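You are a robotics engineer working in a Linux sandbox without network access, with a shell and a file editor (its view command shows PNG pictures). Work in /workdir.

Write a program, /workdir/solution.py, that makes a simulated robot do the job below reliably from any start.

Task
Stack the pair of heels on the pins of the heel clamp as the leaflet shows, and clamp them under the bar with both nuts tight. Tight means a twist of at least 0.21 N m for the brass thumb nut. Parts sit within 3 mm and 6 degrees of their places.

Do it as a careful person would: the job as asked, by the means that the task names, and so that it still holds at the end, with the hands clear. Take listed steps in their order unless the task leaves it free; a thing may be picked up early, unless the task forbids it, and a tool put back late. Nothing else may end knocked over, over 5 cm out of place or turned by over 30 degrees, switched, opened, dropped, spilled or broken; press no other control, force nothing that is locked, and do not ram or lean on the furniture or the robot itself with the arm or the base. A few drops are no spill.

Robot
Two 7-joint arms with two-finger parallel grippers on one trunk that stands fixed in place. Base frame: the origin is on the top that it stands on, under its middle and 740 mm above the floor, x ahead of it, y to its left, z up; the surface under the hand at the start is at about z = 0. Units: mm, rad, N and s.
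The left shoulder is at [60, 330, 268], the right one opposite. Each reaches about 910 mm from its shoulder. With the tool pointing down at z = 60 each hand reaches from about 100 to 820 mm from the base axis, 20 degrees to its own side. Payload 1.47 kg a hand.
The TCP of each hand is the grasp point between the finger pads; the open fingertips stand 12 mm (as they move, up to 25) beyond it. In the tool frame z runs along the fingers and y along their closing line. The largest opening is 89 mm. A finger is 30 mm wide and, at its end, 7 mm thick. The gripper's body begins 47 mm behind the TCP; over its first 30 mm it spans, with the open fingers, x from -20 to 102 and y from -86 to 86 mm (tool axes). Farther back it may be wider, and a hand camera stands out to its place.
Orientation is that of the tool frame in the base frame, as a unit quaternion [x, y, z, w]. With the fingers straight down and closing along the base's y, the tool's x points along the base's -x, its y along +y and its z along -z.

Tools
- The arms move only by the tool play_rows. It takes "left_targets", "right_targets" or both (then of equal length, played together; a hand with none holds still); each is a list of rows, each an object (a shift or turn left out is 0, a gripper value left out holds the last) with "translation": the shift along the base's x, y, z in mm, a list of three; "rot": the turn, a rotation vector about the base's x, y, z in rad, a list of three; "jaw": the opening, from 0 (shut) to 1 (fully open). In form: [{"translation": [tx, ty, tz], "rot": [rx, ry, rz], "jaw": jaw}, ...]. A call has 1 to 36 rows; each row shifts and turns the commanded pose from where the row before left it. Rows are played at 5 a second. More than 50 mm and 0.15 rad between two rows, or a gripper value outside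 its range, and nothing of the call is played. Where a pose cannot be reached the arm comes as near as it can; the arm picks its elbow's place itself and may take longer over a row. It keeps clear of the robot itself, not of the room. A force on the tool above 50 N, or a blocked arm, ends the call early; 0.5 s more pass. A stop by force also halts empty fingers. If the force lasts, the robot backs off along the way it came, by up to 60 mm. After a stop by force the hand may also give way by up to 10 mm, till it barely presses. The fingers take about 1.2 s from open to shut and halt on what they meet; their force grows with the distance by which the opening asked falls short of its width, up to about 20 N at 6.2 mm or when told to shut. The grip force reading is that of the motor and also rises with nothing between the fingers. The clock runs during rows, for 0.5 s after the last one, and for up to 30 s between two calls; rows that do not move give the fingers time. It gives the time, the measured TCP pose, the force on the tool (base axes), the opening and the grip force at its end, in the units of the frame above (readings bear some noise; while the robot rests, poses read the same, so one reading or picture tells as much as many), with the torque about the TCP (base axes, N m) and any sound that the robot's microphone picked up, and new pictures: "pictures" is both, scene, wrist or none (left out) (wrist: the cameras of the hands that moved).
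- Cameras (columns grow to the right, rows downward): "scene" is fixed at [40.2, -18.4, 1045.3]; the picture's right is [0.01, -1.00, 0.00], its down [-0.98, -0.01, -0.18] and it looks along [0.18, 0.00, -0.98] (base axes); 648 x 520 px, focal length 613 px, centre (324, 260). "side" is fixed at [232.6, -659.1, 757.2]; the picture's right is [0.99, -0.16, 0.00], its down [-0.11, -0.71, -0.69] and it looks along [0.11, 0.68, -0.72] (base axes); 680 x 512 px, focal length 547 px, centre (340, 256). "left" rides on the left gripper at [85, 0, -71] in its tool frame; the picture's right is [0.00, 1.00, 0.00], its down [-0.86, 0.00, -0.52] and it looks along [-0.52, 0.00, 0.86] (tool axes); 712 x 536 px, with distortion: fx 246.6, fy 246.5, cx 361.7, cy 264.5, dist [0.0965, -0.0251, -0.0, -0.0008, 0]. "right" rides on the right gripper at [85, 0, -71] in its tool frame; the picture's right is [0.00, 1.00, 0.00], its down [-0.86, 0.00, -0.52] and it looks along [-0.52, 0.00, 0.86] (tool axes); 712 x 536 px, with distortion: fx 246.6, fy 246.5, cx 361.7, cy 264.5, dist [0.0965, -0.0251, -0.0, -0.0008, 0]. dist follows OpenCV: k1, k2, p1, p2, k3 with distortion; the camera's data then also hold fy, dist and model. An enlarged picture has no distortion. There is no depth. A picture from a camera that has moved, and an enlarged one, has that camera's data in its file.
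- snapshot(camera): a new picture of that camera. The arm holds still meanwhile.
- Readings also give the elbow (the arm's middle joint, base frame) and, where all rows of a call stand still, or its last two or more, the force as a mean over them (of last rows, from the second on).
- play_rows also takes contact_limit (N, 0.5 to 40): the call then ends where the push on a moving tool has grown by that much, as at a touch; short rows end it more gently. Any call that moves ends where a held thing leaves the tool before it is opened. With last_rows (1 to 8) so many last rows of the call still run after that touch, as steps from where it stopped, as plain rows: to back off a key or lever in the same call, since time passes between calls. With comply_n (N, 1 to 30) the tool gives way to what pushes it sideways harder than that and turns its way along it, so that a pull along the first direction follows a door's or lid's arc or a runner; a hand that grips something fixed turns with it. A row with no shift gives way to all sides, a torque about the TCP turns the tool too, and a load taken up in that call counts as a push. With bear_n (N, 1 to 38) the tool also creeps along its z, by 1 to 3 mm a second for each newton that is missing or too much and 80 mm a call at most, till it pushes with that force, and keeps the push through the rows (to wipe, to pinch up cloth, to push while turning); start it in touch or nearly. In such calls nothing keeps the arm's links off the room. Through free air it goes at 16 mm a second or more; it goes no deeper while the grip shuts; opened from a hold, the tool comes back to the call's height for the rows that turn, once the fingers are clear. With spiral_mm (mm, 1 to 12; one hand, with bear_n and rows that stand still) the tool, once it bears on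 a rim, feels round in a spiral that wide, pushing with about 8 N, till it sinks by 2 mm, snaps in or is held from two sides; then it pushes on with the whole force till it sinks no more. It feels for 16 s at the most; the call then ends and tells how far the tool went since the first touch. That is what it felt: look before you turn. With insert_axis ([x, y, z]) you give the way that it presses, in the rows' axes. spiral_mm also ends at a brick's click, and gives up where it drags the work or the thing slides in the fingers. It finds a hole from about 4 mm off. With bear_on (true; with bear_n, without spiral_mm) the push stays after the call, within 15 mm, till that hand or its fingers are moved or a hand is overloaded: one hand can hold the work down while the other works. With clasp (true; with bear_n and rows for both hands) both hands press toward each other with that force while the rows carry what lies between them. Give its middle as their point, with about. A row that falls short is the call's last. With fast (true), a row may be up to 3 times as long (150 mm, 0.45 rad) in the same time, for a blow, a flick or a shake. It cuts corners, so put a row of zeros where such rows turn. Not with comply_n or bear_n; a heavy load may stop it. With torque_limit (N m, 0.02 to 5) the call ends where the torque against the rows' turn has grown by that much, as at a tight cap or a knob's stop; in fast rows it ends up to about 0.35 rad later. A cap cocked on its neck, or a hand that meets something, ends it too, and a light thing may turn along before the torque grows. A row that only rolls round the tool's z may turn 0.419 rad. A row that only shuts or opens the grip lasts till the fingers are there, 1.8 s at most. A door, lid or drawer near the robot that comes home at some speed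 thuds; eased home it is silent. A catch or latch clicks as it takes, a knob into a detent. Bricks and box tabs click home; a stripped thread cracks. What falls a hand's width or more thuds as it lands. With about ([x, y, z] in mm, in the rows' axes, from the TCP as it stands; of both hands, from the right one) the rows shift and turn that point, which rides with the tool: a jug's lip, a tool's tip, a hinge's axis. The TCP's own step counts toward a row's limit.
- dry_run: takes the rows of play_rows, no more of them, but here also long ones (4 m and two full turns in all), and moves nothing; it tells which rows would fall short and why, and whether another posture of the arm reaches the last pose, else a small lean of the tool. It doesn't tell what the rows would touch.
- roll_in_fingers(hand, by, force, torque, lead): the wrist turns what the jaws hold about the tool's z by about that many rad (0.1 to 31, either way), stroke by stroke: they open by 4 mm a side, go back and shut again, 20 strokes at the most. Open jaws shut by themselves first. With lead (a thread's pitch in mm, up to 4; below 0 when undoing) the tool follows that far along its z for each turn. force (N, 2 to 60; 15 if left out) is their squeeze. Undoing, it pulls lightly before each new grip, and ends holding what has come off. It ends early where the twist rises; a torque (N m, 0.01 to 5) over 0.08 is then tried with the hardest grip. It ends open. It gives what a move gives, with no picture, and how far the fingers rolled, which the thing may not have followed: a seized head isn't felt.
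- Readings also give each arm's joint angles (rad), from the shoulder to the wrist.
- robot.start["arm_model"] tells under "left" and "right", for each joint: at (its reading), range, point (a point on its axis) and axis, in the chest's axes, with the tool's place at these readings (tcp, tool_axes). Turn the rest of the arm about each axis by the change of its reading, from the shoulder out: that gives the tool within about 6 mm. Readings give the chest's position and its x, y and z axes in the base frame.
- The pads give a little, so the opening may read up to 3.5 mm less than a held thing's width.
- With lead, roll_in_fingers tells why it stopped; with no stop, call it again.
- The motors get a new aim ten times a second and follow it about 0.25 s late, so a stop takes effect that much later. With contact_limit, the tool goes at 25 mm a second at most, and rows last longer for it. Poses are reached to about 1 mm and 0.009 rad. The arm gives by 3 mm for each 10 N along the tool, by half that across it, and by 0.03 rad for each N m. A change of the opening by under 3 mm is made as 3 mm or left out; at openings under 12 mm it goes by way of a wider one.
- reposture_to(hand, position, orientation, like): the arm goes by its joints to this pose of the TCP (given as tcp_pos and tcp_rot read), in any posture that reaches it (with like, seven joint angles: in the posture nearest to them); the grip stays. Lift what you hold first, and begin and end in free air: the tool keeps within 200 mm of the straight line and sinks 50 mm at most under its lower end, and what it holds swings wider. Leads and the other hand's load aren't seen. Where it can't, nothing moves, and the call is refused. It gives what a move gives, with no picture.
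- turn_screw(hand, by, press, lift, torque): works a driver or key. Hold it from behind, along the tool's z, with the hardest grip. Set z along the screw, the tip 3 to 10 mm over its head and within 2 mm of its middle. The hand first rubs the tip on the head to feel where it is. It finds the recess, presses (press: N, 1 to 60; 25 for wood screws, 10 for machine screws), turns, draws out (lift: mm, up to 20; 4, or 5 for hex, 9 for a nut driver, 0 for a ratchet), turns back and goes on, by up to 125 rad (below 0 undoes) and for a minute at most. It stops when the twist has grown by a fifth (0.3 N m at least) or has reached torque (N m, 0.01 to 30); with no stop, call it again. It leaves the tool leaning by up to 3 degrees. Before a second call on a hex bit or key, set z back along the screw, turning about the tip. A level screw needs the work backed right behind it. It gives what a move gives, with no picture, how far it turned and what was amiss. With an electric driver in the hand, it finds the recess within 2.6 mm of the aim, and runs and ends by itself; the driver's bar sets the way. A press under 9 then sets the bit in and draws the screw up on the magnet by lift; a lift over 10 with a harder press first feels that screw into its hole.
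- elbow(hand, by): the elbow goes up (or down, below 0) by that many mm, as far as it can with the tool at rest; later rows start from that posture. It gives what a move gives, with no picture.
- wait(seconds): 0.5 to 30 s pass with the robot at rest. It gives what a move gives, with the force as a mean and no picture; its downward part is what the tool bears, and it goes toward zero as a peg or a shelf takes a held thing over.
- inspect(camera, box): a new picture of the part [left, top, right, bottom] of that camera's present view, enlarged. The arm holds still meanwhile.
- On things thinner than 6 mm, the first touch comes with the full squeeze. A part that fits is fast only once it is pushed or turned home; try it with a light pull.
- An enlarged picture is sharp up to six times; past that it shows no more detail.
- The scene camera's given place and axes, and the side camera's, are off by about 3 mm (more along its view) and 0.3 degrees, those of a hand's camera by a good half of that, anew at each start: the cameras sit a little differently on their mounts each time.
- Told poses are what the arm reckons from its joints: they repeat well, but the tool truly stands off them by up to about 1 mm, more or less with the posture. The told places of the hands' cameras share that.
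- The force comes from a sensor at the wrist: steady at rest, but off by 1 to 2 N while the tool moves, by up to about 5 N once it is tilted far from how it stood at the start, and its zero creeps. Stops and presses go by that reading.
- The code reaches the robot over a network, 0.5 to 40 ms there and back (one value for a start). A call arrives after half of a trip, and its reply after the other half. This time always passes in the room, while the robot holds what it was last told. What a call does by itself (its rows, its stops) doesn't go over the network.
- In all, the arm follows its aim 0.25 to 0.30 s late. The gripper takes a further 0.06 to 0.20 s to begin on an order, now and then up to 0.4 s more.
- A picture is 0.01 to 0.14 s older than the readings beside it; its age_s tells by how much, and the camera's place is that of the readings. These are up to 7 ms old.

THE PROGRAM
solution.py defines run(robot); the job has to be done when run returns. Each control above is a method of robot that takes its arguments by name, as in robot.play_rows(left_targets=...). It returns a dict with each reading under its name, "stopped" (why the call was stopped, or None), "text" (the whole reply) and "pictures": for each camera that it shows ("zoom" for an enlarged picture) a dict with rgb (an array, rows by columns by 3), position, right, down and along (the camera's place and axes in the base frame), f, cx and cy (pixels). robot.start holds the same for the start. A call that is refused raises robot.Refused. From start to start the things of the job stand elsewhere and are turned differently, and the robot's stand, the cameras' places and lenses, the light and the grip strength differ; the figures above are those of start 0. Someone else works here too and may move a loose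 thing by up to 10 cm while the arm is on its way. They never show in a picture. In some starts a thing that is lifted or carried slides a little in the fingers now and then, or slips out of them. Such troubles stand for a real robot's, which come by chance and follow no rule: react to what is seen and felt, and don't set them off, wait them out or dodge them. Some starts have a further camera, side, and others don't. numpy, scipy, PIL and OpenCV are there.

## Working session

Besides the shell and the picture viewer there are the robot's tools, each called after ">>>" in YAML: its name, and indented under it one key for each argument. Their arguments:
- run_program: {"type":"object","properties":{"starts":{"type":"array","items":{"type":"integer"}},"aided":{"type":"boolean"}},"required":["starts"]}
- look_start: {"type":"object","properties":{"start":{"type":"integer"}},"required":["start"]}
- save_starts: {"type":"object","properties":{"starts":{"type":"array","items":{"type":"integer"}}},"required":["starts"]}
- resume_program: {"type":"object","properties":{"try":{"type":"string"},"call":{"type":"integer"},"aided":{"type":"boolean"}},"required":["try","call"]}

Start 0 reads:
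time_s: 0.0
left_tcp_pos: [408.0, 218.0, 314.3]
left_tcp_rot: [0.001, 1.0, 0.0, 0.0]
left_wrist_force: [0.0, 0.0, 0.0]
left_torque: [0.0, 0.0, 0.0]
left_opening: 88.8
left_finger_force: 0.1
left_joint angles: [1.452, -0.67, -0.84, 2.145, -0.483, 1.492, -2.367]
left_elbow: [81.0, 488.1, 519.0]
right_tcp_pos: [384.7, -71.6, 335.7]
right_tcp_rot: [0.0, 1.0, -0.001, 0.0]
right_wrist_force: [0.0, 0.0, 0.0]
right_torque: [0.0, 0.0, 0.0]
right_opening: 88.8
right_finger_force: 0.2
right_joint angles: [0.675, -0.215, -0.003, 1.96, -0.002, 1.398, -2.468]
right_elbow: [50.8, -337.0, 565.1]
chest position: [0.1, 0.2, 268.2]
chest axes: [[1.0, -0.0004, 0.0], [0.0004, 1.0, 0.0], [0.0, 0.0, 1.0]]
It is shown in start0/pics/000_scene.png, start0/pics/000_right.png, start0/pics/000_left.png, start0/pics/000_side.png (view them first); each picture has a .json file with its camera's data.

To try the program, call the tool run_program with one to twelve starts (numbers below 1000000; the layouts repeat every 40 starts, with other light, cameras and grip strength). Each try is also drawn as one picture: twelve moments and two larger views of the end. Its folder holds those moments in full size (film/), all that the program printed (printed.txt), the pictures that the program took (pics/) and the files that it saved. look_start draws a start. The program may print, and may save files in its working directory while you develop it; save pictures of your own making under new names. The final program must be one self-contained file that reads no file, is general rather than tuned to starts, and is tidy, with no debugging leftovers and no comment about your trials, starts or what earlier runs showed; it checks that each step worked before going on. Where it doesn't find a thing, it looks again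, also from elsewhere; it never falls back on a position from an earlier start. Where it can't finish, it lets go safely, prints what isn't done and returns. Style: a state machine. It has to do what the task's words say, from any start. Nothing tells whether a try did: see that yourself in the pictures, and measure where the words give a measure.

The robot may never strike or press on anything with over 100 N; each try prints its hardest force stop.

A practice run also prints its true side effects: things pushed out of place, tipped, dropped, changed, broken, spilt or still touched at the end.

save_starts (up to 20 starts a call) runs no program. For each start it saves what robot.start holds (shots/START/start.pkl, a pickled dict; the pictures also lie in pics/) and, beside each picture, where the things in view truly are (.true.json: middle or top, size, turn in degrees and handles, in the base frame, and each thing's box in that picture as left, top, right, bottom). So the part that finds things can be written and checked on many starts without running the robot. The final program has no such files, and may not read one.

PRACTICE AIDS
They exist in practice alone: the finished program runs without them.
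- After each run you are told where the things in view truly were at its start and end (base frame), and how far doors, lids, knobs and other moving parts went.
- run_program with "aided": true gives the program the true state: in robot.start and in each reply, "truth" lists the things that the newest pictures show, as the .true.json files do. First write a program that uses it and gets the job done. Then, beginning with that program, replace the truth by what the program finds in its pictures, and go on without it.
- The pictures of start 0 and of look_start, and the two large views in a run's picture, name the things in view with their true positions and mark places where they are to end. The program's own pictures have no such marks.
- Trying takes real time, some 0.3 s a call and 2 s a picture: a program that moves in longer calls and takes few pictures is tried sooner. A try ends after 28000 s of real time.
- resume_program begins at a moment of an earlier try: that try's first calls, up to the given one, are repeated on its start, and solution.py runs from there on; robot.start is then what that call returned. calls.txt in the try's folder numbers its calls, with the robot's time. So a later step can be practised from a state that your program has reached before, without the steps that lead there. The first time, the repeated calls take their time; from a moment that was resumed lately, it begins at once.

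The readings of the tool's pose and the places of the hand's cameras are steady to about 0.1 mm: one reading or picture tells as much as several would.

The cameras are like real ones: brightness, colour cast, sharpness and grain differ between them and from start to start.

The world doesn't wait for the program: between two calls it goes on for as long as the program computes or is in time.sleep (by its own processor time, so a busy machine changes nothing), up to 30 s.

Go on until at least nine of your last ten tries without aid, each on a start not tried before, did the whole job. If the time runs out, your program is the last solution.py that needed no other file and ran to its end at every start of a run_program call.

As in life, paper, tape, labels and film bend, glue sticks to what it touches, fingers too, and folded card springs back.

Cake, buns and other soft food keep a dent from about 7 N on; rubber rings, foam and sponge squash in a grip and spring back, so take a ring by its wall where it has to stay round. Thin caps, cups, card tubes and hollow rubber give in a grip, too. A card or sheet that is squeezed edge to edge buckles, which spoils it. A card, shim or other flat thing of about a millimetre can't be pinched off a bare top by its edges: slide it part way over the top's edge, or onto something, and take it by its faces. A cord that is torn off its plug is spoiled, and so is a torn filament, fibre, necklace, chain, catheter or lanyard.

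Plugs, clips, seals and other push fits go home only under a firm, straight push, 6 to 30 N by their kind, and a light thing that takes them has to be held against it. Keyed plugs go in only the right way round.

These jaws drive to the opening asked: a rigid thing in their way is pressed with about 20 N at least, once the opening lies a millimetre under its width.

```bash
cd /workdir; ls -laR . | head -50; for f in start0/pics/*.json; do echo $f; cat $f; echo; done; nproc; free -g; python3 -V; pip list 2>/dev/null
```

```text
.:
total 16
drwxr-xr-x  4 agent agent 4096 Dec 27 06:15 .
drwxr-xr-x 22 root  root  4096 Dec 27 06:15 ..
drwxr-xr-x  2 agent agent 4096 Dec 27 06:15 pics
drwxr-xr-x  3 agent agent 4096 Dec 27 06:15 start0

./pics:
total 8
drwxr-xr-x 2 agent agent 4096 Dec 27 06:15 .
drwxr-xr-x 4 agent agent 4096 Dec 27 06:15 ..

./start0:
total 12
drwxr-xr-x 3 agent agent 4096 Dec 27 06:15 .
drwxr-xr-x 4 agent agent 4096 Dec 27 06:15 ..
drwxr-xr-x 2 agent agent 4096 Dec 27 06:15 pics

./start0/pics:
total 1980
drwxr-xr-x 2 agent agent   4096 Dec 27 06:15 .
drwxr-xr-x 3 agent agent   4096 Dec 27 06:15 ..
-rw-r--r-- 1 agent agent    268 Jan  1  1970 000_left.json
-rw-r--r-- 1 agent agent 573262 Jan  1  1970 000_left.png
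-rw-r--r-- 1 agent agent    267 Jan  1  1970 000_right.json
-rw-r--r-- 1 agent agent 448025 Jan  1  1970 000_right.png
-rw-r--r-- 1 agent agent    192 Jan  1  1970 000_scene.json
-rw-r--r-- 1 agent agent 441505 Jan  1  1970 000_scene.png
-rw-r--r-- 1 agent agent    194 Jan  1  1970 000_side.json
-rw-r--r-- 1 agent agent 534968 Jan  1  1970 000_side.png
start0/pics/000_left.json
{"position": [322.8, 219.0, 385.0], "right": [0.001, 1.0, 0.0022], "down": [0.8544, -0.0021, 0.5196], "along": [0.5196, 0.0014, -0.8544], "f": 246.6, "cx": 361.7, "cy": 264.5, "fy": 246.5, "dist": [0.0965, -0.0251, -0.0, -0.0008, 0], "model": "radial", "age_s": 0.028}
start0/pics/000_right.json
{"position": [299.0, -71.5, 406.3], "right": [0.0004, 1.0, 0.0002], "down": [0.8545, -0.0005, 0.5196], "along": [0.5196, -0.0, -0.8545], "f": 246.6, "cx": 361.7, "cy": 264.5, "fy": 246.5, "dist": [0.0965, -0.0251, -0.0, -0.0008, 0], "model": "radial", "age_s": 0.042}
start0/pics/000_scene.json
{"position": [40.2, -18.4, 1045.3], "right": [0.0088, -1.0, 0.0], "down": [-0.9827, -0.0086, -0.1849], "along": [0.1849, 0.0016, -0.9828], "f": 612.6, "cx": 324.0, "cy": 260.0, "age_s": 0.084}
start0/pics/000_side.json
{"position": [232.6, -659.1, 757.2], "right": [0.9875, -0.1577, 0.0], "down": [-0.114, -0.7136, -0.6912], "along": [0.109, 0.6825, -0.7227], "f": 546.8, "cx": 340.0, "cy": 256.0, "age_s": 0.049}
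2
               total        used        free      shared  buff/cache   available
Mem:               3           0           3           0           0           3
Swap:              0           0           0
Python 3.13.15
```

View /workdir/start0/pics/000_scene.png

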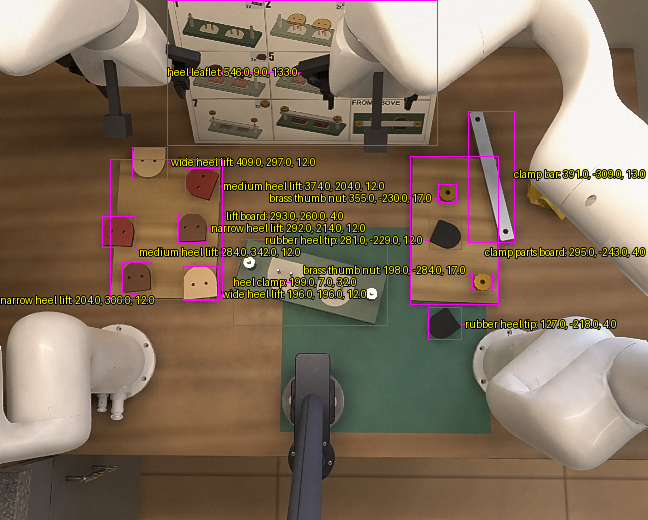

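View /workdir/start0/pics/000_right.png

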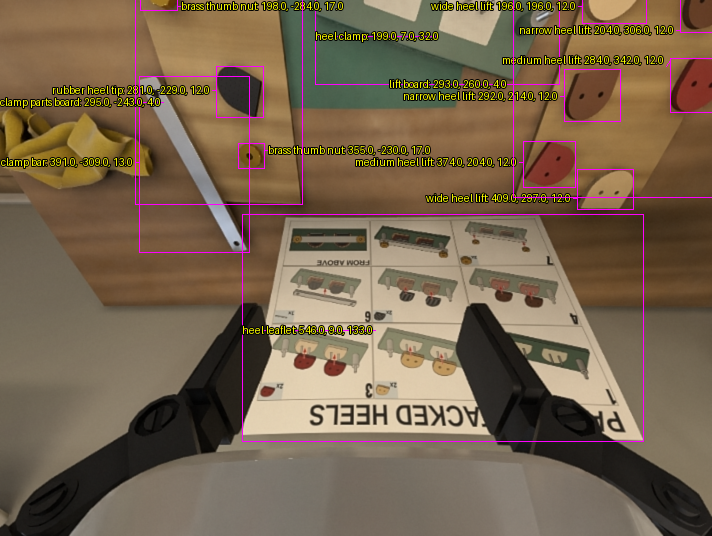

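View /workdir/start0/pics/000_left.png

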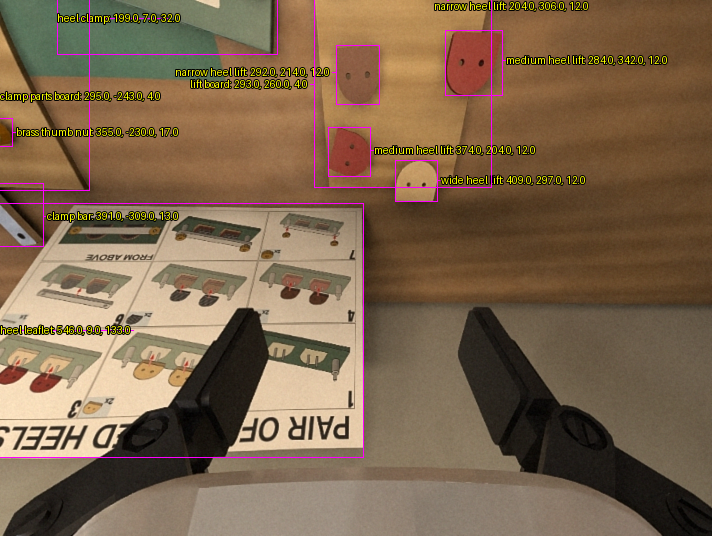

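View /workdir/start0/pics/000_side.png

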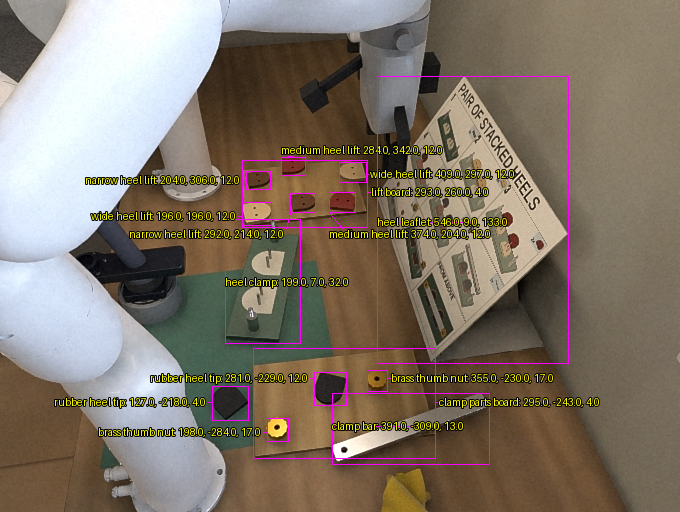

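>>> save_starts:
  starts: [0,1,2,3,4,5,6,7,8,9,10,11,12,13,14,15,16,17,18,19]

```text
shots/0: start.pkl, pics/000_scene.true.json, pics/000_right.true.json, pics/000_left.true.json, pics/000_side.true.json
shots/1: start.pkl, pics/000_scene.true.json, pics/000_right.true.json, pics/000_left.true.json, pics/000_side.true.json
shots/2: start.pkl, pics/000_scene.true.json, pics/000_right.true.json, pics/000_left.true.json, pics/000_side.true.json
shots/3: start.pkl, pics/000_scene.true.json, pics/000_right.true.json, pics/000_left.true.json, pics/000_side.true.json
shots/4: start.pkl, pics/000_scene.true.json, pics/000_right.true.json, pics/000_left.true.json, pics/000_side.true.json
shots/5: start.pkl, pics/000_scene.true.json, pics/000_right.true.json, pics/000_left.true.json, pics/000_side.true.json
shots/6: start.pkl, pics/000_scene.true.json, pics/000_right.true.json, pics/000_left.true.json, pics/000_side.true.json
shots/7: start.pkl, pics/000_scene.true.json, pics/000_right.true.json, pics/000_left.true.json, pics/000_side.true.json
shots/8: start.pkl, pics/000_scene.true.json, pics/000_right.true.json, pics/000_left.true.json, pics/000_side.true.json
shots/9: start.pkl, pics/000_scene.true.json, pics/000_right.true.json, pics/000_left.true.json, pics/000_side.true.json
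shots/10: start.pkl, pics/000_scene.true.json, pics/000_right.true.json, pics/000_left.true.json, pics/000_side.true.json
shots/11: start.pkl, pics/000_scene.true.json, pics/000_right.true.json, pics/000_left.true.json, pics/000_side.true.json
shots/12: start.pkl, pics/000_scene.true.json, pics/000_right.true.json, pics/000_left.true.json, pics/000_side.true.json
shots/13: start.pkl, pics/000_scene.true.json, pics/000_right.true.json, pics/000_left.true.json, pics/000_side.true.json
shots/14: start.pkl, pics/000_scene.true.json, pics/000_right.true.json, pics/000_left.true.json, pics/000_side.true.json
shots/15: start.pkl, pics/000_scene.true.json, pics/000_right.true.json, pics/000_left.true.json, pics/000_side.true.json
shots/16: start.pkl, pics/000_scene.true.json, pics/000_right.true.json, pics/000_left.true.json, pics/000_side.true.json
shots/17: start.pkl, pics/000_scene.true.json, pics/000_right.true.json, pics/000_left.true.json, pics/000_side.true.json
shots/18: start.pkl, pics/000_scene.true.json, pics/000_right.true.json, pics/000_left.true.json, pics/000_side.true.json
shots/19: start.pkl, pics/000_scene.true.json, pics/000_right.true.json, pics/000_left.true.json, pics/000_side.true.json
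```

>>> save_starts:
  starts: [20,21,22,23,24,25,26,27,28,29,30,31,32,33,34,35,36,37,38,39]

```text
shots/20: start.pkl, pics/000_scene.true.json, pics/000_right.true.json, pics/000_left.true.json, pics/000_side.true.json
shots/21: start.pkl, pics/000_scene.true.json, pics/000_right.true.json, pics/000_left.true.json, pics/000_side.true.json
shots/22: start.pkl, pics/000_scene.true.json, pics/000_right.true.json, pics/000_left.true.json, pics/000_side.true.json
shots/23: start.pkl, pics/000_scene.true.json, pics/000_right.true.json, pics/000_left.true.json, pics/000_side.true.json
shots/24: start.pkl, pics/000_scene.true.json, pics/000_right.true.json, pics/000_left.true.json, pics/000_side.true.json
shots/25: start.pkl, pics/000_scene.true.json, pics/000_right.true.json, pics/000_left.true.json, pics/000_side.true.json
shots/26: start.pkl, pics/000_scene.true.json, pics/000_right.true.json, pics/000_left.true.json, pics/000_side.true.json
shots/27: start.pkl, pics/000_scene.true.json, pics/000_right.true.json, pics/000_left.true.json, pics/000_side.true.json
shots/28: start.pkl, pics/000_scene.true.json, pics/000_right.true.json, pics/000_left.true.json, pics/000_side.true.json
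shots/29: start.pkl, pics/000_scene.true.json, pics/000_right.true.json, pics/000_left.true.json, pics/000_side.true.json
shots/30: start.pkl, pics/000_scene.true.json, pics/000_right.true.json, pics/000_left.true.json, pics/000_side.true.json
shots/31: start.pkl, pics/000_scene.true.json, pics/000_right.true.json, pics/000_left.true.json, pics/000_side.true.json
shots/32: start.pkl, pics/000_scene.true.json, pics/000_right.true.json, pics/000_left.true.json, pics/000_side.true.json
shots/33: start.pkl, pics/000_scene.true.json, pics/000_right.true.json, pics/000_left.true.json, pics/000_side.true.json
shots/34: start.pkl, pics/000_scene.true.json, pics/000_right.true.json, pics/000_left.true.json, pics/000_side.true.json
shots/35: start.pkl, pics/000_scene.true.json, pics/000_right.true.json, pics/000_left.true.json, pics/000_side.true.json
shots/36: start.pkl, pics/000_scene.true.json, pics/000_right.true.json, pics/000_left.true.json, pics/000_side.true.json
shots/37: start.pkl, pics/000_scene.true.json, pics/000_right.true.json, pics/000_left.true.json, pics/000_side.true.json
shots/38: start.pkl, pics/000_scene.true.json, pics/000_right.true.json, pics/000_left.true.json, pics/000_side.true.json
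shots/39: start.pkl, pics/000_scene.true.json, pics/000_right.true.json, pics/000_left.true.json, pics/000_side.true.json
```

```bash
cd /workdir; ls -R shots/0; cat shots/0/pics/000_scene.true.json; python3 -c "
import pickle
s=pickle.load(open('shots/0/start.pkl','rb'))
for k,v in s.items():
    if k=='pictures':
        for c,p in v.items(): print(c,{a:(b if a!='rgb' else b.shape) for a,b in p.items()})
    else: print(k,repr(v))
"; python3 -c "import cv2,scipy,numpy;print(cv2.__version__,scipy.__version__,numpy.__version__)"
```

```text
shots/0:
pics
start.pkl

shots/0/pics:
000_left.json
000_left.png
000_left.true.json
000_right.json
000_right.png
000_right.true.json
000_scene.json
000_scene.png
000_scene.true.json
000_side.json
000_side.png
000_side.true.json
{"time_s": 0.0, "things": [{"name": "heel clamp", "centre": [199.0, 7.0, 32.0], "size": [250.0, 90.0, 65.0], "yaw": 76.0, "tilt": 0, "foot_top_z": [0.0, 65.0], "box": [233, 239, 387, 325]}, {"name": "wide heel lift", "centre": [196.0, 196.0, 12.0], "size": [58.0, 55.0, 8.0], "yaw": -83.0, "tilt": 0, "foot_top_z": [8.0, 16.0], "box": [183, 266, 218, 300]}, {"name": "wide heel lift", "centre": [409.0, 297.0, 12.0], "size": [58.0, 55.0, 8.0], "yaw": 88.0, "tilt": 0, "foot_top_z": [8.0, 16.0], "box": [132, 147, 167, 179]}, {"name": "medium heel lift", "centre": [374.0, 204.0, 12.0], "size": [52.0, 52.0, 8.0], "yaw": -19.0, "tilt": 0, "foot_top_z": [8.0, 16.0], "box": [185, 168, 219, 201]}, {"name": "medium heel lift", "centre": [284.0, 342.0, 12.0], "size": [52.0, 52.0, 8.0], "yaw": -93.0, "tilt": 0, "foot_top_z": [8.0, 16.0], "box": [102, 216, 135, 247]}, {"name": "narrow heel lift", "centre": [292.0, 214.0, 12.0], "size": [48.0, 50.0, 8.0], "yaw": -87.0, "tilt": 0, "foot_top_z": [8.0, 16.0], "box": [178, 213,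 207, 242]}, {"name": "narrow heel lift", "centre": [204.0, 306.0, 12.0], "size": [48.0, 50.0, 8.0], "yaw": -83.0, "tilt": 0, "foot_top_z": [8.0, 16.0], "box": [122, 262, 151, 293]}, {"name": "rubber heel tip", "centre": [127.0, -218.0, 4.0], "size": [44.0, 48.0, 8.0], "yaw": 34.0, "tilt": 0, "foot_top_z": [0.0, 8.0], "box": [428, 307, 461, 339]}, {"name": "rubber heel tip", "centre": [281.0, -229.0, 12.0], "size": [44.0, 48.0, 8.0], "yaw": 156.0, "tilt": 0, "foot_top_z": [8.0, 16.0], "box": [429, 219, 461, 249]}, {"name": "clamp bar", "centre": [391.0, -309.0, 13.0], "size": [240.0, 24.0, 10.0], "yaw": 11.0, "tilt": 0, "foot_top_z": [8.0, 18.0], "box": [468, 111, 514, 242]}, {"name": "brass thumb nut", "centre": [355.0, -230.0, 17.0], "size": [30.0, 30.0, 17.0], "yaw": -6.0, "tilt": 0, "foot_top_z": [8.0, 25.0], "box": [438, 184, 456, 202]}, {"name": "brass thumb nut", "centre": [198.0, -284.0, 17.0], "size": [30.0, 30.0, 17.0], "yaw": 56.0, "tilt": 0, "foot_top_z": [8.0, 25.0], "box": [472, 273, 492, 291]}, {"name": "heel leaflet", "centre": [546.0, 9.0, 133.0], "size": [420.0, 193.0, 265.0], "yaw": -90.0, "tilt": 0, "foot_top_z": [0.0, 265.0], "box": [167, 0, 437, 145]}, {"name": "lift board", "centre": [293.0, 260.0, 4.0], "size": [180.0, 250.0, 8.0], "yaw": -90.0, "tilt": 0, "foot_top_z": [0.0, 8.0], "box": [110, 159, 222, 299]}, {"name": "clamp parts board", "centre": [295.0, -243.0, 4.0], "size": [150.0, 260.0, 8.0], "yaw": -92.0, "tilt": 0, "foot_top_z": [0.0, 8.0], "box": [410, 156, 498, 304]}]}stopped None
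text 'time_s: 0.0\nleft_tcp_pos: [408.0, 218.0, 314.3]\nleft_tcp_rot: [0.001, 1.0, 0.0, 0.0]\nleft_wrist_force: [0.0, 0.0, 0.0]\nleft_torque: [0.0, 0.0, 0.0]\nleft_opening: 88.8\nleft_finger_force: 0.1\nleft_joint angles: [1.452, -0.67, -0.84, 2.145, -0.483, 1.492, -2.367]\nleft_elbow: [81.0, 488.1, 519.0]\nright_tcp_pos: [384.7, -71.6, 335.7]\nright_tcp_rot: [0.0, 1.0, -0.001, 0.0]\nright_wrist_force: [0.0, 0.0, 0.0]\nright_torque: [0.0, 0.0, 0.0]\nright_opening: 88.8\nright_finger_force: 0.2\nright_joint angles: [0.675, -0.215, -0.003, 1.96, -0.002, 1.398, -2.468]\nright_elbow: [50.8, -337.0, 565.1]\nchest position: [0.1, 0.2, 268.2]\nchest axes: [[1.0, -0.0004, 0.0], [0.0004, 1.0, 0.0], [0.0, 0.0, 1.0]]'
time_s 0.0
left_tcp_pos [408.0, 218.0, 314.3]
left_tcp_rot [0.001, 1.0, 0.0, 0.0]
left_wrist_force [0.0, 0.0, 0.0]
left_torque [0.0, 0.0, 0.0]
left_opening 88.8
left_finger_force 0.1
left_joint angles [1.452, -0.67, -0.84, 2.145, -0.483, 1.492, -2.367]
left_elbow [81.0, 488.1, 519.0]
right_tcp_pos [384.7, -71.6, 335.7]
right_tcp_rot [0.0, 1.0, -0.001, 0.0]
right_wrist_force [0.0, 0.0, 0.0]
right_torque [0.0, 0.0, 0.0]
right_opening 88.8
right_finger_force 0.2
right_joint angles [0.675, -0.215, -0.003, 1.96, -0.002, 1.398, -2.468]
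right_elbow [50.8, -337.0, 565.1]
chest position [0.1, 0.2, 268.2]
chest axes [[1.0, -0.0004, 0.0], [0.0004, 1.0, 0.0], [0.0, 0.0, 1.0]]
scene {'position': array([  40.2,  -18.4, 1045.3]), 'right': array([ 0.0088, -1.    ,  0.    ]), 'down': array([-0.9827, -0.0086, -0.1849]), 'along': array([ 0.1849,  0.0016, -0.9828]), 'f': 612.6, 'cx': 324.0, 'cy': 260.0, 'age_s': 0.084, 'rgb': (520, 648, 3)}
right {'position': array([299. , -71.5, 406.3]), 'right': array([4.e-04, 1.e+00, 2.e-04]), 'down': array([ 8.545e-01, -5.000e-04,  5.196e-01]), 'along': array([ 0.5196, -0.    , -0.8545]), 'f': 246.6, 'cx': 361.7, 'cy': 264.5, 'fy': 246.5, 'dist': array([ 0.0965, -0.0251, -0.    , -0.0008,  0.    ]), 'model': 'radial', 'age_s': 0.042, 'rgb': (536, 712, 3)}
left {'position': array([322.8, 219. , 385. ]), 'right': array([0.001 , 1.    , 0.0022]), 'down': array([ 0.8544, -0.0021,  0.5196]), 'along': array([ 0.5196,  0.0014, -0.8544]), 'f': 246.6, 'cx': 361.7, 'cy': 264.5, 'fy': 246.5, 'dist': array([ 0.0965, -0.0251, -0.    , -0.0008,  0.    ]), 'model': 'radial', 'age_s': 0.028, 'rgb': (536, 712, 3)}
side {'position': array([ 232.6, -659.1,  757.2]), 'right': array([ 0.9875, -0.1577,  0.    ]), 'down': array([-0.114 , -0.7136, -0.6912]), 'along': array([ 0.109 ,  0.6825, -0.7227]), 'f': 546.8, 'cx': 340.0, 'cy': 256.0, 'age_s': 0.049, 'rgb': (512, 680, 3)}
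arm_model {'left': {'at': [1.45229, -0.67021, -0.83985, 2.14536, -0.48363, 1.49295, -2.36754], 'range': [[-3.05433, 3.05433], [-2.02458, 2.05949], [-3.05433, 3.05433], [-0.05236, 3.15905], [-3.05433, 3.05433], [-1.65806, 3.10669], [-3.05433, 3.05433]], 'point': [[60.0, 330.0, 0.0], [60.0, 330.0, 0.0], [38.5, 510.7, 229.6], [80.5, 488.1, 251.4], [353.5, 271.2, 293.2], [353.5, 271.2, 293.2], [407.9, 218.1, 196.2]], 'axis': [[0.0, 0.0, -1.0], [0.993, 0.1183, 0.0], [0.0735, -0.6169, -0.7836], [0.5938, 0.6584, -0.4625], [-0.7125, 0.6973, 0.0777], [0.6995, 0.7146, 0.0011], [-0.0008, -0.0008, 1.0]], 'slides': [False, False, False, False, False, False, False], 'tcp': [408.0, 218.3, 46.4], 'tool_axes': [[-1.0, 0.0006, -0.0008], [0.0006, 1.0, 0.0008], [0.0008, 0.0008, -1.0]]}, 'right': {'at': [0.67632, -0.21555, -0.00279, 1.95983, -0.00192, 1.39766, -2.46755], 'range': [[-3.05433, 3.05433], [-2.02458, 2.05949], [-3.05433, 3.05433], [-0.05236, 3.15905], [-3.05433, 3.05433], [-1.65806, 3.10669], [-3.05433, 3.05433]], 'point': [[60.0, -330.0, 0.0], [60.0, -330.0, 0.0], [11.1, -369.2, 286.3], [51.2, -337.2, 297.5], [325.4, -118.4, 314.7], [325.4, -118.4, 314.7], [384.8, -71.1, 217.7]], 'axis': [[0.0, 0.0, 1.0], [-0.6259, 0.7799, 0.0], [-0.1668, -0.1339, 0.9769], [-0.6238, 0.7816, 0.0006], [0.7698, 0.6145, -0.1726], [-0.6241, 0.7814, -0.0013], [0.0005, -0.0012, -1.0]], 'slides': [False, False, False, False, False, False, False], 'tcp': [384.9, -71.3, 67.9], 'tool_axes': [[-1.0, 0.0, -0.0005], [0.0, 1.0, -0.0012], [0.0005, -0.0012, -1.0]]}}
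4.12.0 1.16.1 2.3.5
```

```bash
cd /workdir; mkdir -p dev view; cat > dev/montage.py <<'E'
import pickle,cv2,numpy as np,sys
for b in range(4):
    ims=[]
    for s in range(b*10,b*10+10):
        S=pickle.load(open(f'shots/{s}/start.pkl','rb'))
        im=S['pictures']['scene']['rgb'][:,:,::-1].copy()
        print(s,im.shape,S['pictures']['scene']['position'],S['pictures']['scene']['f'],S['pictures']['right']['rgb'].shape,S['pictures']['right']['f'],list(S['pictures']),S['left_tcp_pos'],S['right_tcp_pos'],S['chest position'])
        im=cv2.resize(im,(648,520))
        cv2.putText(im,str(s),(10,30),0,1,(0,255,0),2)
        ims.append(im)
    ims+= [np.zeros_like(ims[0])]*2
    cv2.imwrite(f'view/m{b}.png',np.vstack([np.hstack(ims[i*3:i*3+3]) for i in range(4)]))
E
python3 dev/montage.py
```

```text
0 (520, 648, 3) [  40.2  -18.4 1045.3] 612.6 (536, 712, 3) 246.6 ['scene', 'right', 'left', 'side'] [408.0, 218.0, 314.3] [384.7, -71.6, 335.7] [0.1, 0.2, 268.2]
1 (520, 648, 3) [ 230.6 -411.4 1152.3] 591.5 (536, 712, 3) 246.6 ['scene', 'right', 'left', 'side'] [388.0, -51.8, 304.2] [186.1, -710.4, 256.3] [0.1, 0.1, 268.0]
2 (520, 648, 3) [ 448.7 -547.7 1024.4] 551.1 (536, 712, 3) 246.6 ['scene', 'right', 'left', 'side'] [389.0, -50.2, 301.3] [68.4, -730.2, 265.8] [0.1, 0.1, 268.1]
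3 (520, 648, 3) [ 213.1 -223.7 1106.3] 450.7 (536, 712, 3) 246.6 ['scene', 'right', 'left', 'side'] [389.3, -48.9, 318.0] [398.3, -501.9, 296.9] [0.3, -0.0, 267.9]
4 (520, 648, 3) [ 236.5 -426.3 1056.4] 531.3 (536, 712, 3) 246.6 ['scene', 'right', 'left', 'side'] [460.9, -41.1, 245.4] [366.0, -412.8, 318.4] [0.1, -0.2, 268.0]
5 (520, 648, 3) [ 408.6 -221.4 1050.1] 668.0 (536, 712, 3) 246.6 ['scene', 'right', 'left', 'side'] [390.8, -29.5, 324.8] [372.2, -502.9, 351.8] [-0.0, -0.1, 268.2]
6 (520, 648, 3) [  18.4  -85.3 1038.3] 514.3 (536, 712, 3) 246.6 ['scene', 'right', 'left', 'side'] [396.1, 489.4, 276.1] [462.6, 20.5, 272.4] [0.1, 0.0, 268.0]
7 (520, 648, 3) [ 143.1   51.1 1060. ] 652.1 (536, 712, 3) 246.6 ['scene', 'right', 'left', 'side'] [407.2, 220.6, 256.6] [513.7, -78.7, 347.3] [-0.0, -0.1, 268.1]
8 (520, 648, 3) [ 349.  -569.1 1067.5] 573.8 (536, 712, 3) 246.6 ['scene', 'right', 'left', 'side'] [384.4, -76.3, 349.5] [67.6, -731.0, 350.7] [0.1, 0.2, 267.9]
9 (520, 648, 3) [ 326.9 -241.3 1094.7] 572.0 (536, 712, 3) 246.6 ['scene', 'right', 'left', 'side'] [462.5, -6.2, 322.7] [335.0, -472.6, 350.9] [0.0, -0.0, 268.0]
10 (520, 648, 3) [ 229.3 -119.1 1063.8] 464.1 (536, 712, 3) 246.6 ['scene', 'right', 'left', 'side'] [462.8, 2.3, 295.8] [377.5, -438.7, 303.7] [0.0, 0.0, 268.1]
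11 (520, 648, 3) [ 224.3   14.4 1038.3] 512.9 (536, 712, 3) 246.6 ['scene', 'right', 'left', 'side'] [461.3, -36.9, 250.6] [333.8, -433.1, 352.4] [0.0, 0.1, 267.8]
12 (520, 648, 3) [  34.8 -101.6 1030.1] 477.3 (536, 712, 3) 246.6 ['scene', 'right', 'left', 'side'] [462.8, -4.4, 336.3] [285.1, -435.5, 302.9] [-0.1, 0.0, 268.3]
13 (520, 648, 3) [ 190.4  -70.6 1054.2] 661.8 (536, 712, 3) 246.6 ['scene', 'right', 'left', 'side'] [385.2, -71.6, 324.9] [363.1, -527.6, 345.5] [0.0, -0.0, 267.9]
14 (520, 648, 3) [  11.4   74.8 1009.6] 481.2 (536, 712, 3) 246.6 ['scene', 'right', 'left', 'side'] [385.9, -63.6, 305.9] [380.6, -515.2, 301.3] [-0.1, 0.2, 268.0]
15 (520, 648, 3) [ 222.5  -42.3 1059.2] 559.6 (536, 712, 3) 246.6 ['scene', 'right', 'left', 'side'] [461.6, -31.3, 336.8] [442.1, -464.1, 250.9] [0.1, 0.2, 268.0]
16 (520, 648, 3) [ 461.9 -163.6 1435.2] 714.3 (536, 712, 3) 246.6 ['scene', 'right', 'left', 'side'] [462.4, -12.7, 292.2] [68.0, -730.6, 321.8] [-0.1, 0.1, 268.0]
17 (520, 648, 3) [ 148.6  105.5 1067.3] 663.3 (536, 712, 3) 246.6 ['scene', 'right', 'left', 'side'] [382.0, 260.9, 289.8] [388.5, -47.4, 327.8] [-0.2, 0.1, 268.0]
18 (520, 648, 3) [ -11.2  138.1 1025. ] 714.3 (536, 712, 3) 246.6 ['scene', 'right', 'left', 'side'] [362.0, 288.5, 312.0] [450.2, -107.6, 250.4] [-0.1, -0.1, 267.9]
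19 (520, 648, 3) [ 478.2 -148.6 1372.6] 714.3 (536, 712, 3) 246.6 ['scene', 'right', 'left', 'side'] [462.4, -13.0, 317.1] [414.0, -488.4, 275.1] [-0.0, 0.1, 268.0]
20 (520, 648, 3) [  36.   141.4 1057.8] 598.4 (536, 712, 3) 246.6 ['scene', 'right', 'left', 'side'] [397.4, 502.8, 296.1] [459.7, 51.5, 259.5] [-0.3, 0.1, 267.8]
21 (520, 648, 3) [ -47.9 -167.5 1001.5] 633.9 (536, 712, 3) 246.6 ['scene', 'right', 'left', 'side'] [391.2, 357.9, 282.2] [452.4, -99.8, 280.2] [-0.0, -0.0, 268.2]
22 (520, 648, 3) [  29.8   31.  1023.5] 601.2 (536, 712, 3) 246.6 ['scene', 'right', 'left', 'side'] [386.3, 254.3, 345.6] [484.2, -111.2, 283.1] [0.1, 0.0, 268.0]
23 (520, 648, 3) [-53.2   4.2 979.8] 648.0 (536, 712, 3) 246.6 ['scene', 'right', 'left', 'side'] [445.8, 287.4, 246.1] [526.0, -60.3, 350.2] [0.1, -0.1, 267.8]
24 (520, 648, 3) [ -78.3  183.4 1009.7] 654.5 (536, 712, 3) 246.6 ['scene', 'right', 'left', 'side'] [356.4, 295.3, 351.2] [380.1, -95.4, 319.2] [0.1, 0.1, 267.9]
25 (520, 648, 3) [ 436.5 -189.  1057.9] 551.9 (536, 712, 3) 246.6 ['scene', 'right', 'left', 'side'] [462.1, -22.8, 338.6] [453.5, -452.4, 256.3] [0.2, -0.1, 268.0]
26 (520, 648, 3) [-82.6 183.9 981.4] 542.2 (536, 712, 3) 246.6 ['scene', 'right', 'left', 'side'] [388.8, 251.3, 351.7] [459.0, -57.7, 270.2] [0.2, -0.1, 267.9]
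27 (520, 648, 3) [ 524.5 -299.9  985.6] 604.1 (536, 712, 3) 246.6 ['scene', 'right', 'left', 'side'] [390.0, -36.0, 316.7] [351.7, -532.5, 292.9] [0.1, 0.1, 267.9]
28 (520, 648, 3) [ 197.5 -522.7 1119.5] 646.5 (536, 712, 3) 246.6 ['scene', 'right', 'left', 'side'] [390.2, -36.9, 297.7] [205.4, -703.1, 346.9] [0.1, 0.1, 267.9]
29 (520, 648, 3) [ 111.5  115.8 1388.4] 714.3 (536, 712, 3) 246.6 ['scene', 'right', 'left', 'side'] [386.3, -64.0, 321.1] [394.4, -451.2, 289.6] [0.0, 0.2, 268.1]
30 (520, 648, 3) [ -82.6 -164.7 1002. ] 553.7 (536, 712, 3) 246.6 ['scene', 'right', 'left', 'side'] [406.7, 345.9, 294.0] [379.9, -94.8, 326.0] [0.1, -0.0, 268.0]
31 (520, 648, 3) [-148.8  -77.7 1026.5] 685.1 (536, 712, 3) 246.6 ['scene', 'right', 'left', 'side'] [442.5, 135.5, 265.2] [399.8, -233.4, 325.8] [-0.1, 0.0, 267.9]
32 (520, 648, 3) [ 427.5 -450.7 1014. ] 464.3 (536, 712, 3) 246.6 ['scene', 'right', 'left', 'side'] [460.0, 49.5, 338.8] [364.1, -370.8, 317.7] [0.2, -0.2, 268.1]
33 (520, 648, 3) [  -1.4   21.1 1021. ] 538.0 (536, 712, 3) 246.6 ['scene', 'right', 'left', 'side'] [454.8, -84.6, 280.9] [387.3, -496.0, 351.3] [-0.1, -0.0, 268.1]
34 (520, 648, 3) [ 338.9 -155.8 1054. ] 670.2 (536, 712, 3) 246.6 ['scene', 'right', 'left', 'side'] [462.3, -30.1, 252.5] [399.4, -501.1, 334.1] [-0.1, 0.1, 267.7]
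35 (520, 648, 3) [ 384.3 -501.8 1051.4] 531.9 (536, 712, 3) 246.6 ['scene', 'right', 'left', 'side'] [462.6, -11.8, 314.8] [68.0, -730.5, 311.3] [-0.1, 0.0, 267.9]
36 (520, 648, 3) [ -41.1 -267.4 1112.9] 691.9 (536, 712, 3) 246.6 ['scene', 'right', 'left', 'side'] [462.6, -20.1, 257.0] [68.2, -730.4, 336.2] [0.1, -0.0, 268.0]
37 (520, 648, 3) [  20.    98.5 1054.6] 708.5 (536, 712, 3) 246.6 ['scene', 'right', 'left', 'side'] [425.1, 323.1, 284.1] [459.0, -58.7, 251.4] [-0.0, 0.1, 267.9]
38 (520, 648, 3) [ 167.2 -155.5 1106.9] 423.8 (536, 712, 3) 246.6 ['scene', 'right', 'left', 'side'] [456.9, -72.3, 259.4] [68.0, -730.5, 350.0] [-0.0, -0.1, 268.0]
39 (520, 648, 3) [ 147.6 -211.5 1473.9] 695.6 (536, 712, 3) 246.6 ['scene', 'right', 'left', 'side'] [463.2, -10.5, 314.0] [68.8, -730.4, 264.8] [-0.0, -0.1, 268.0]
```

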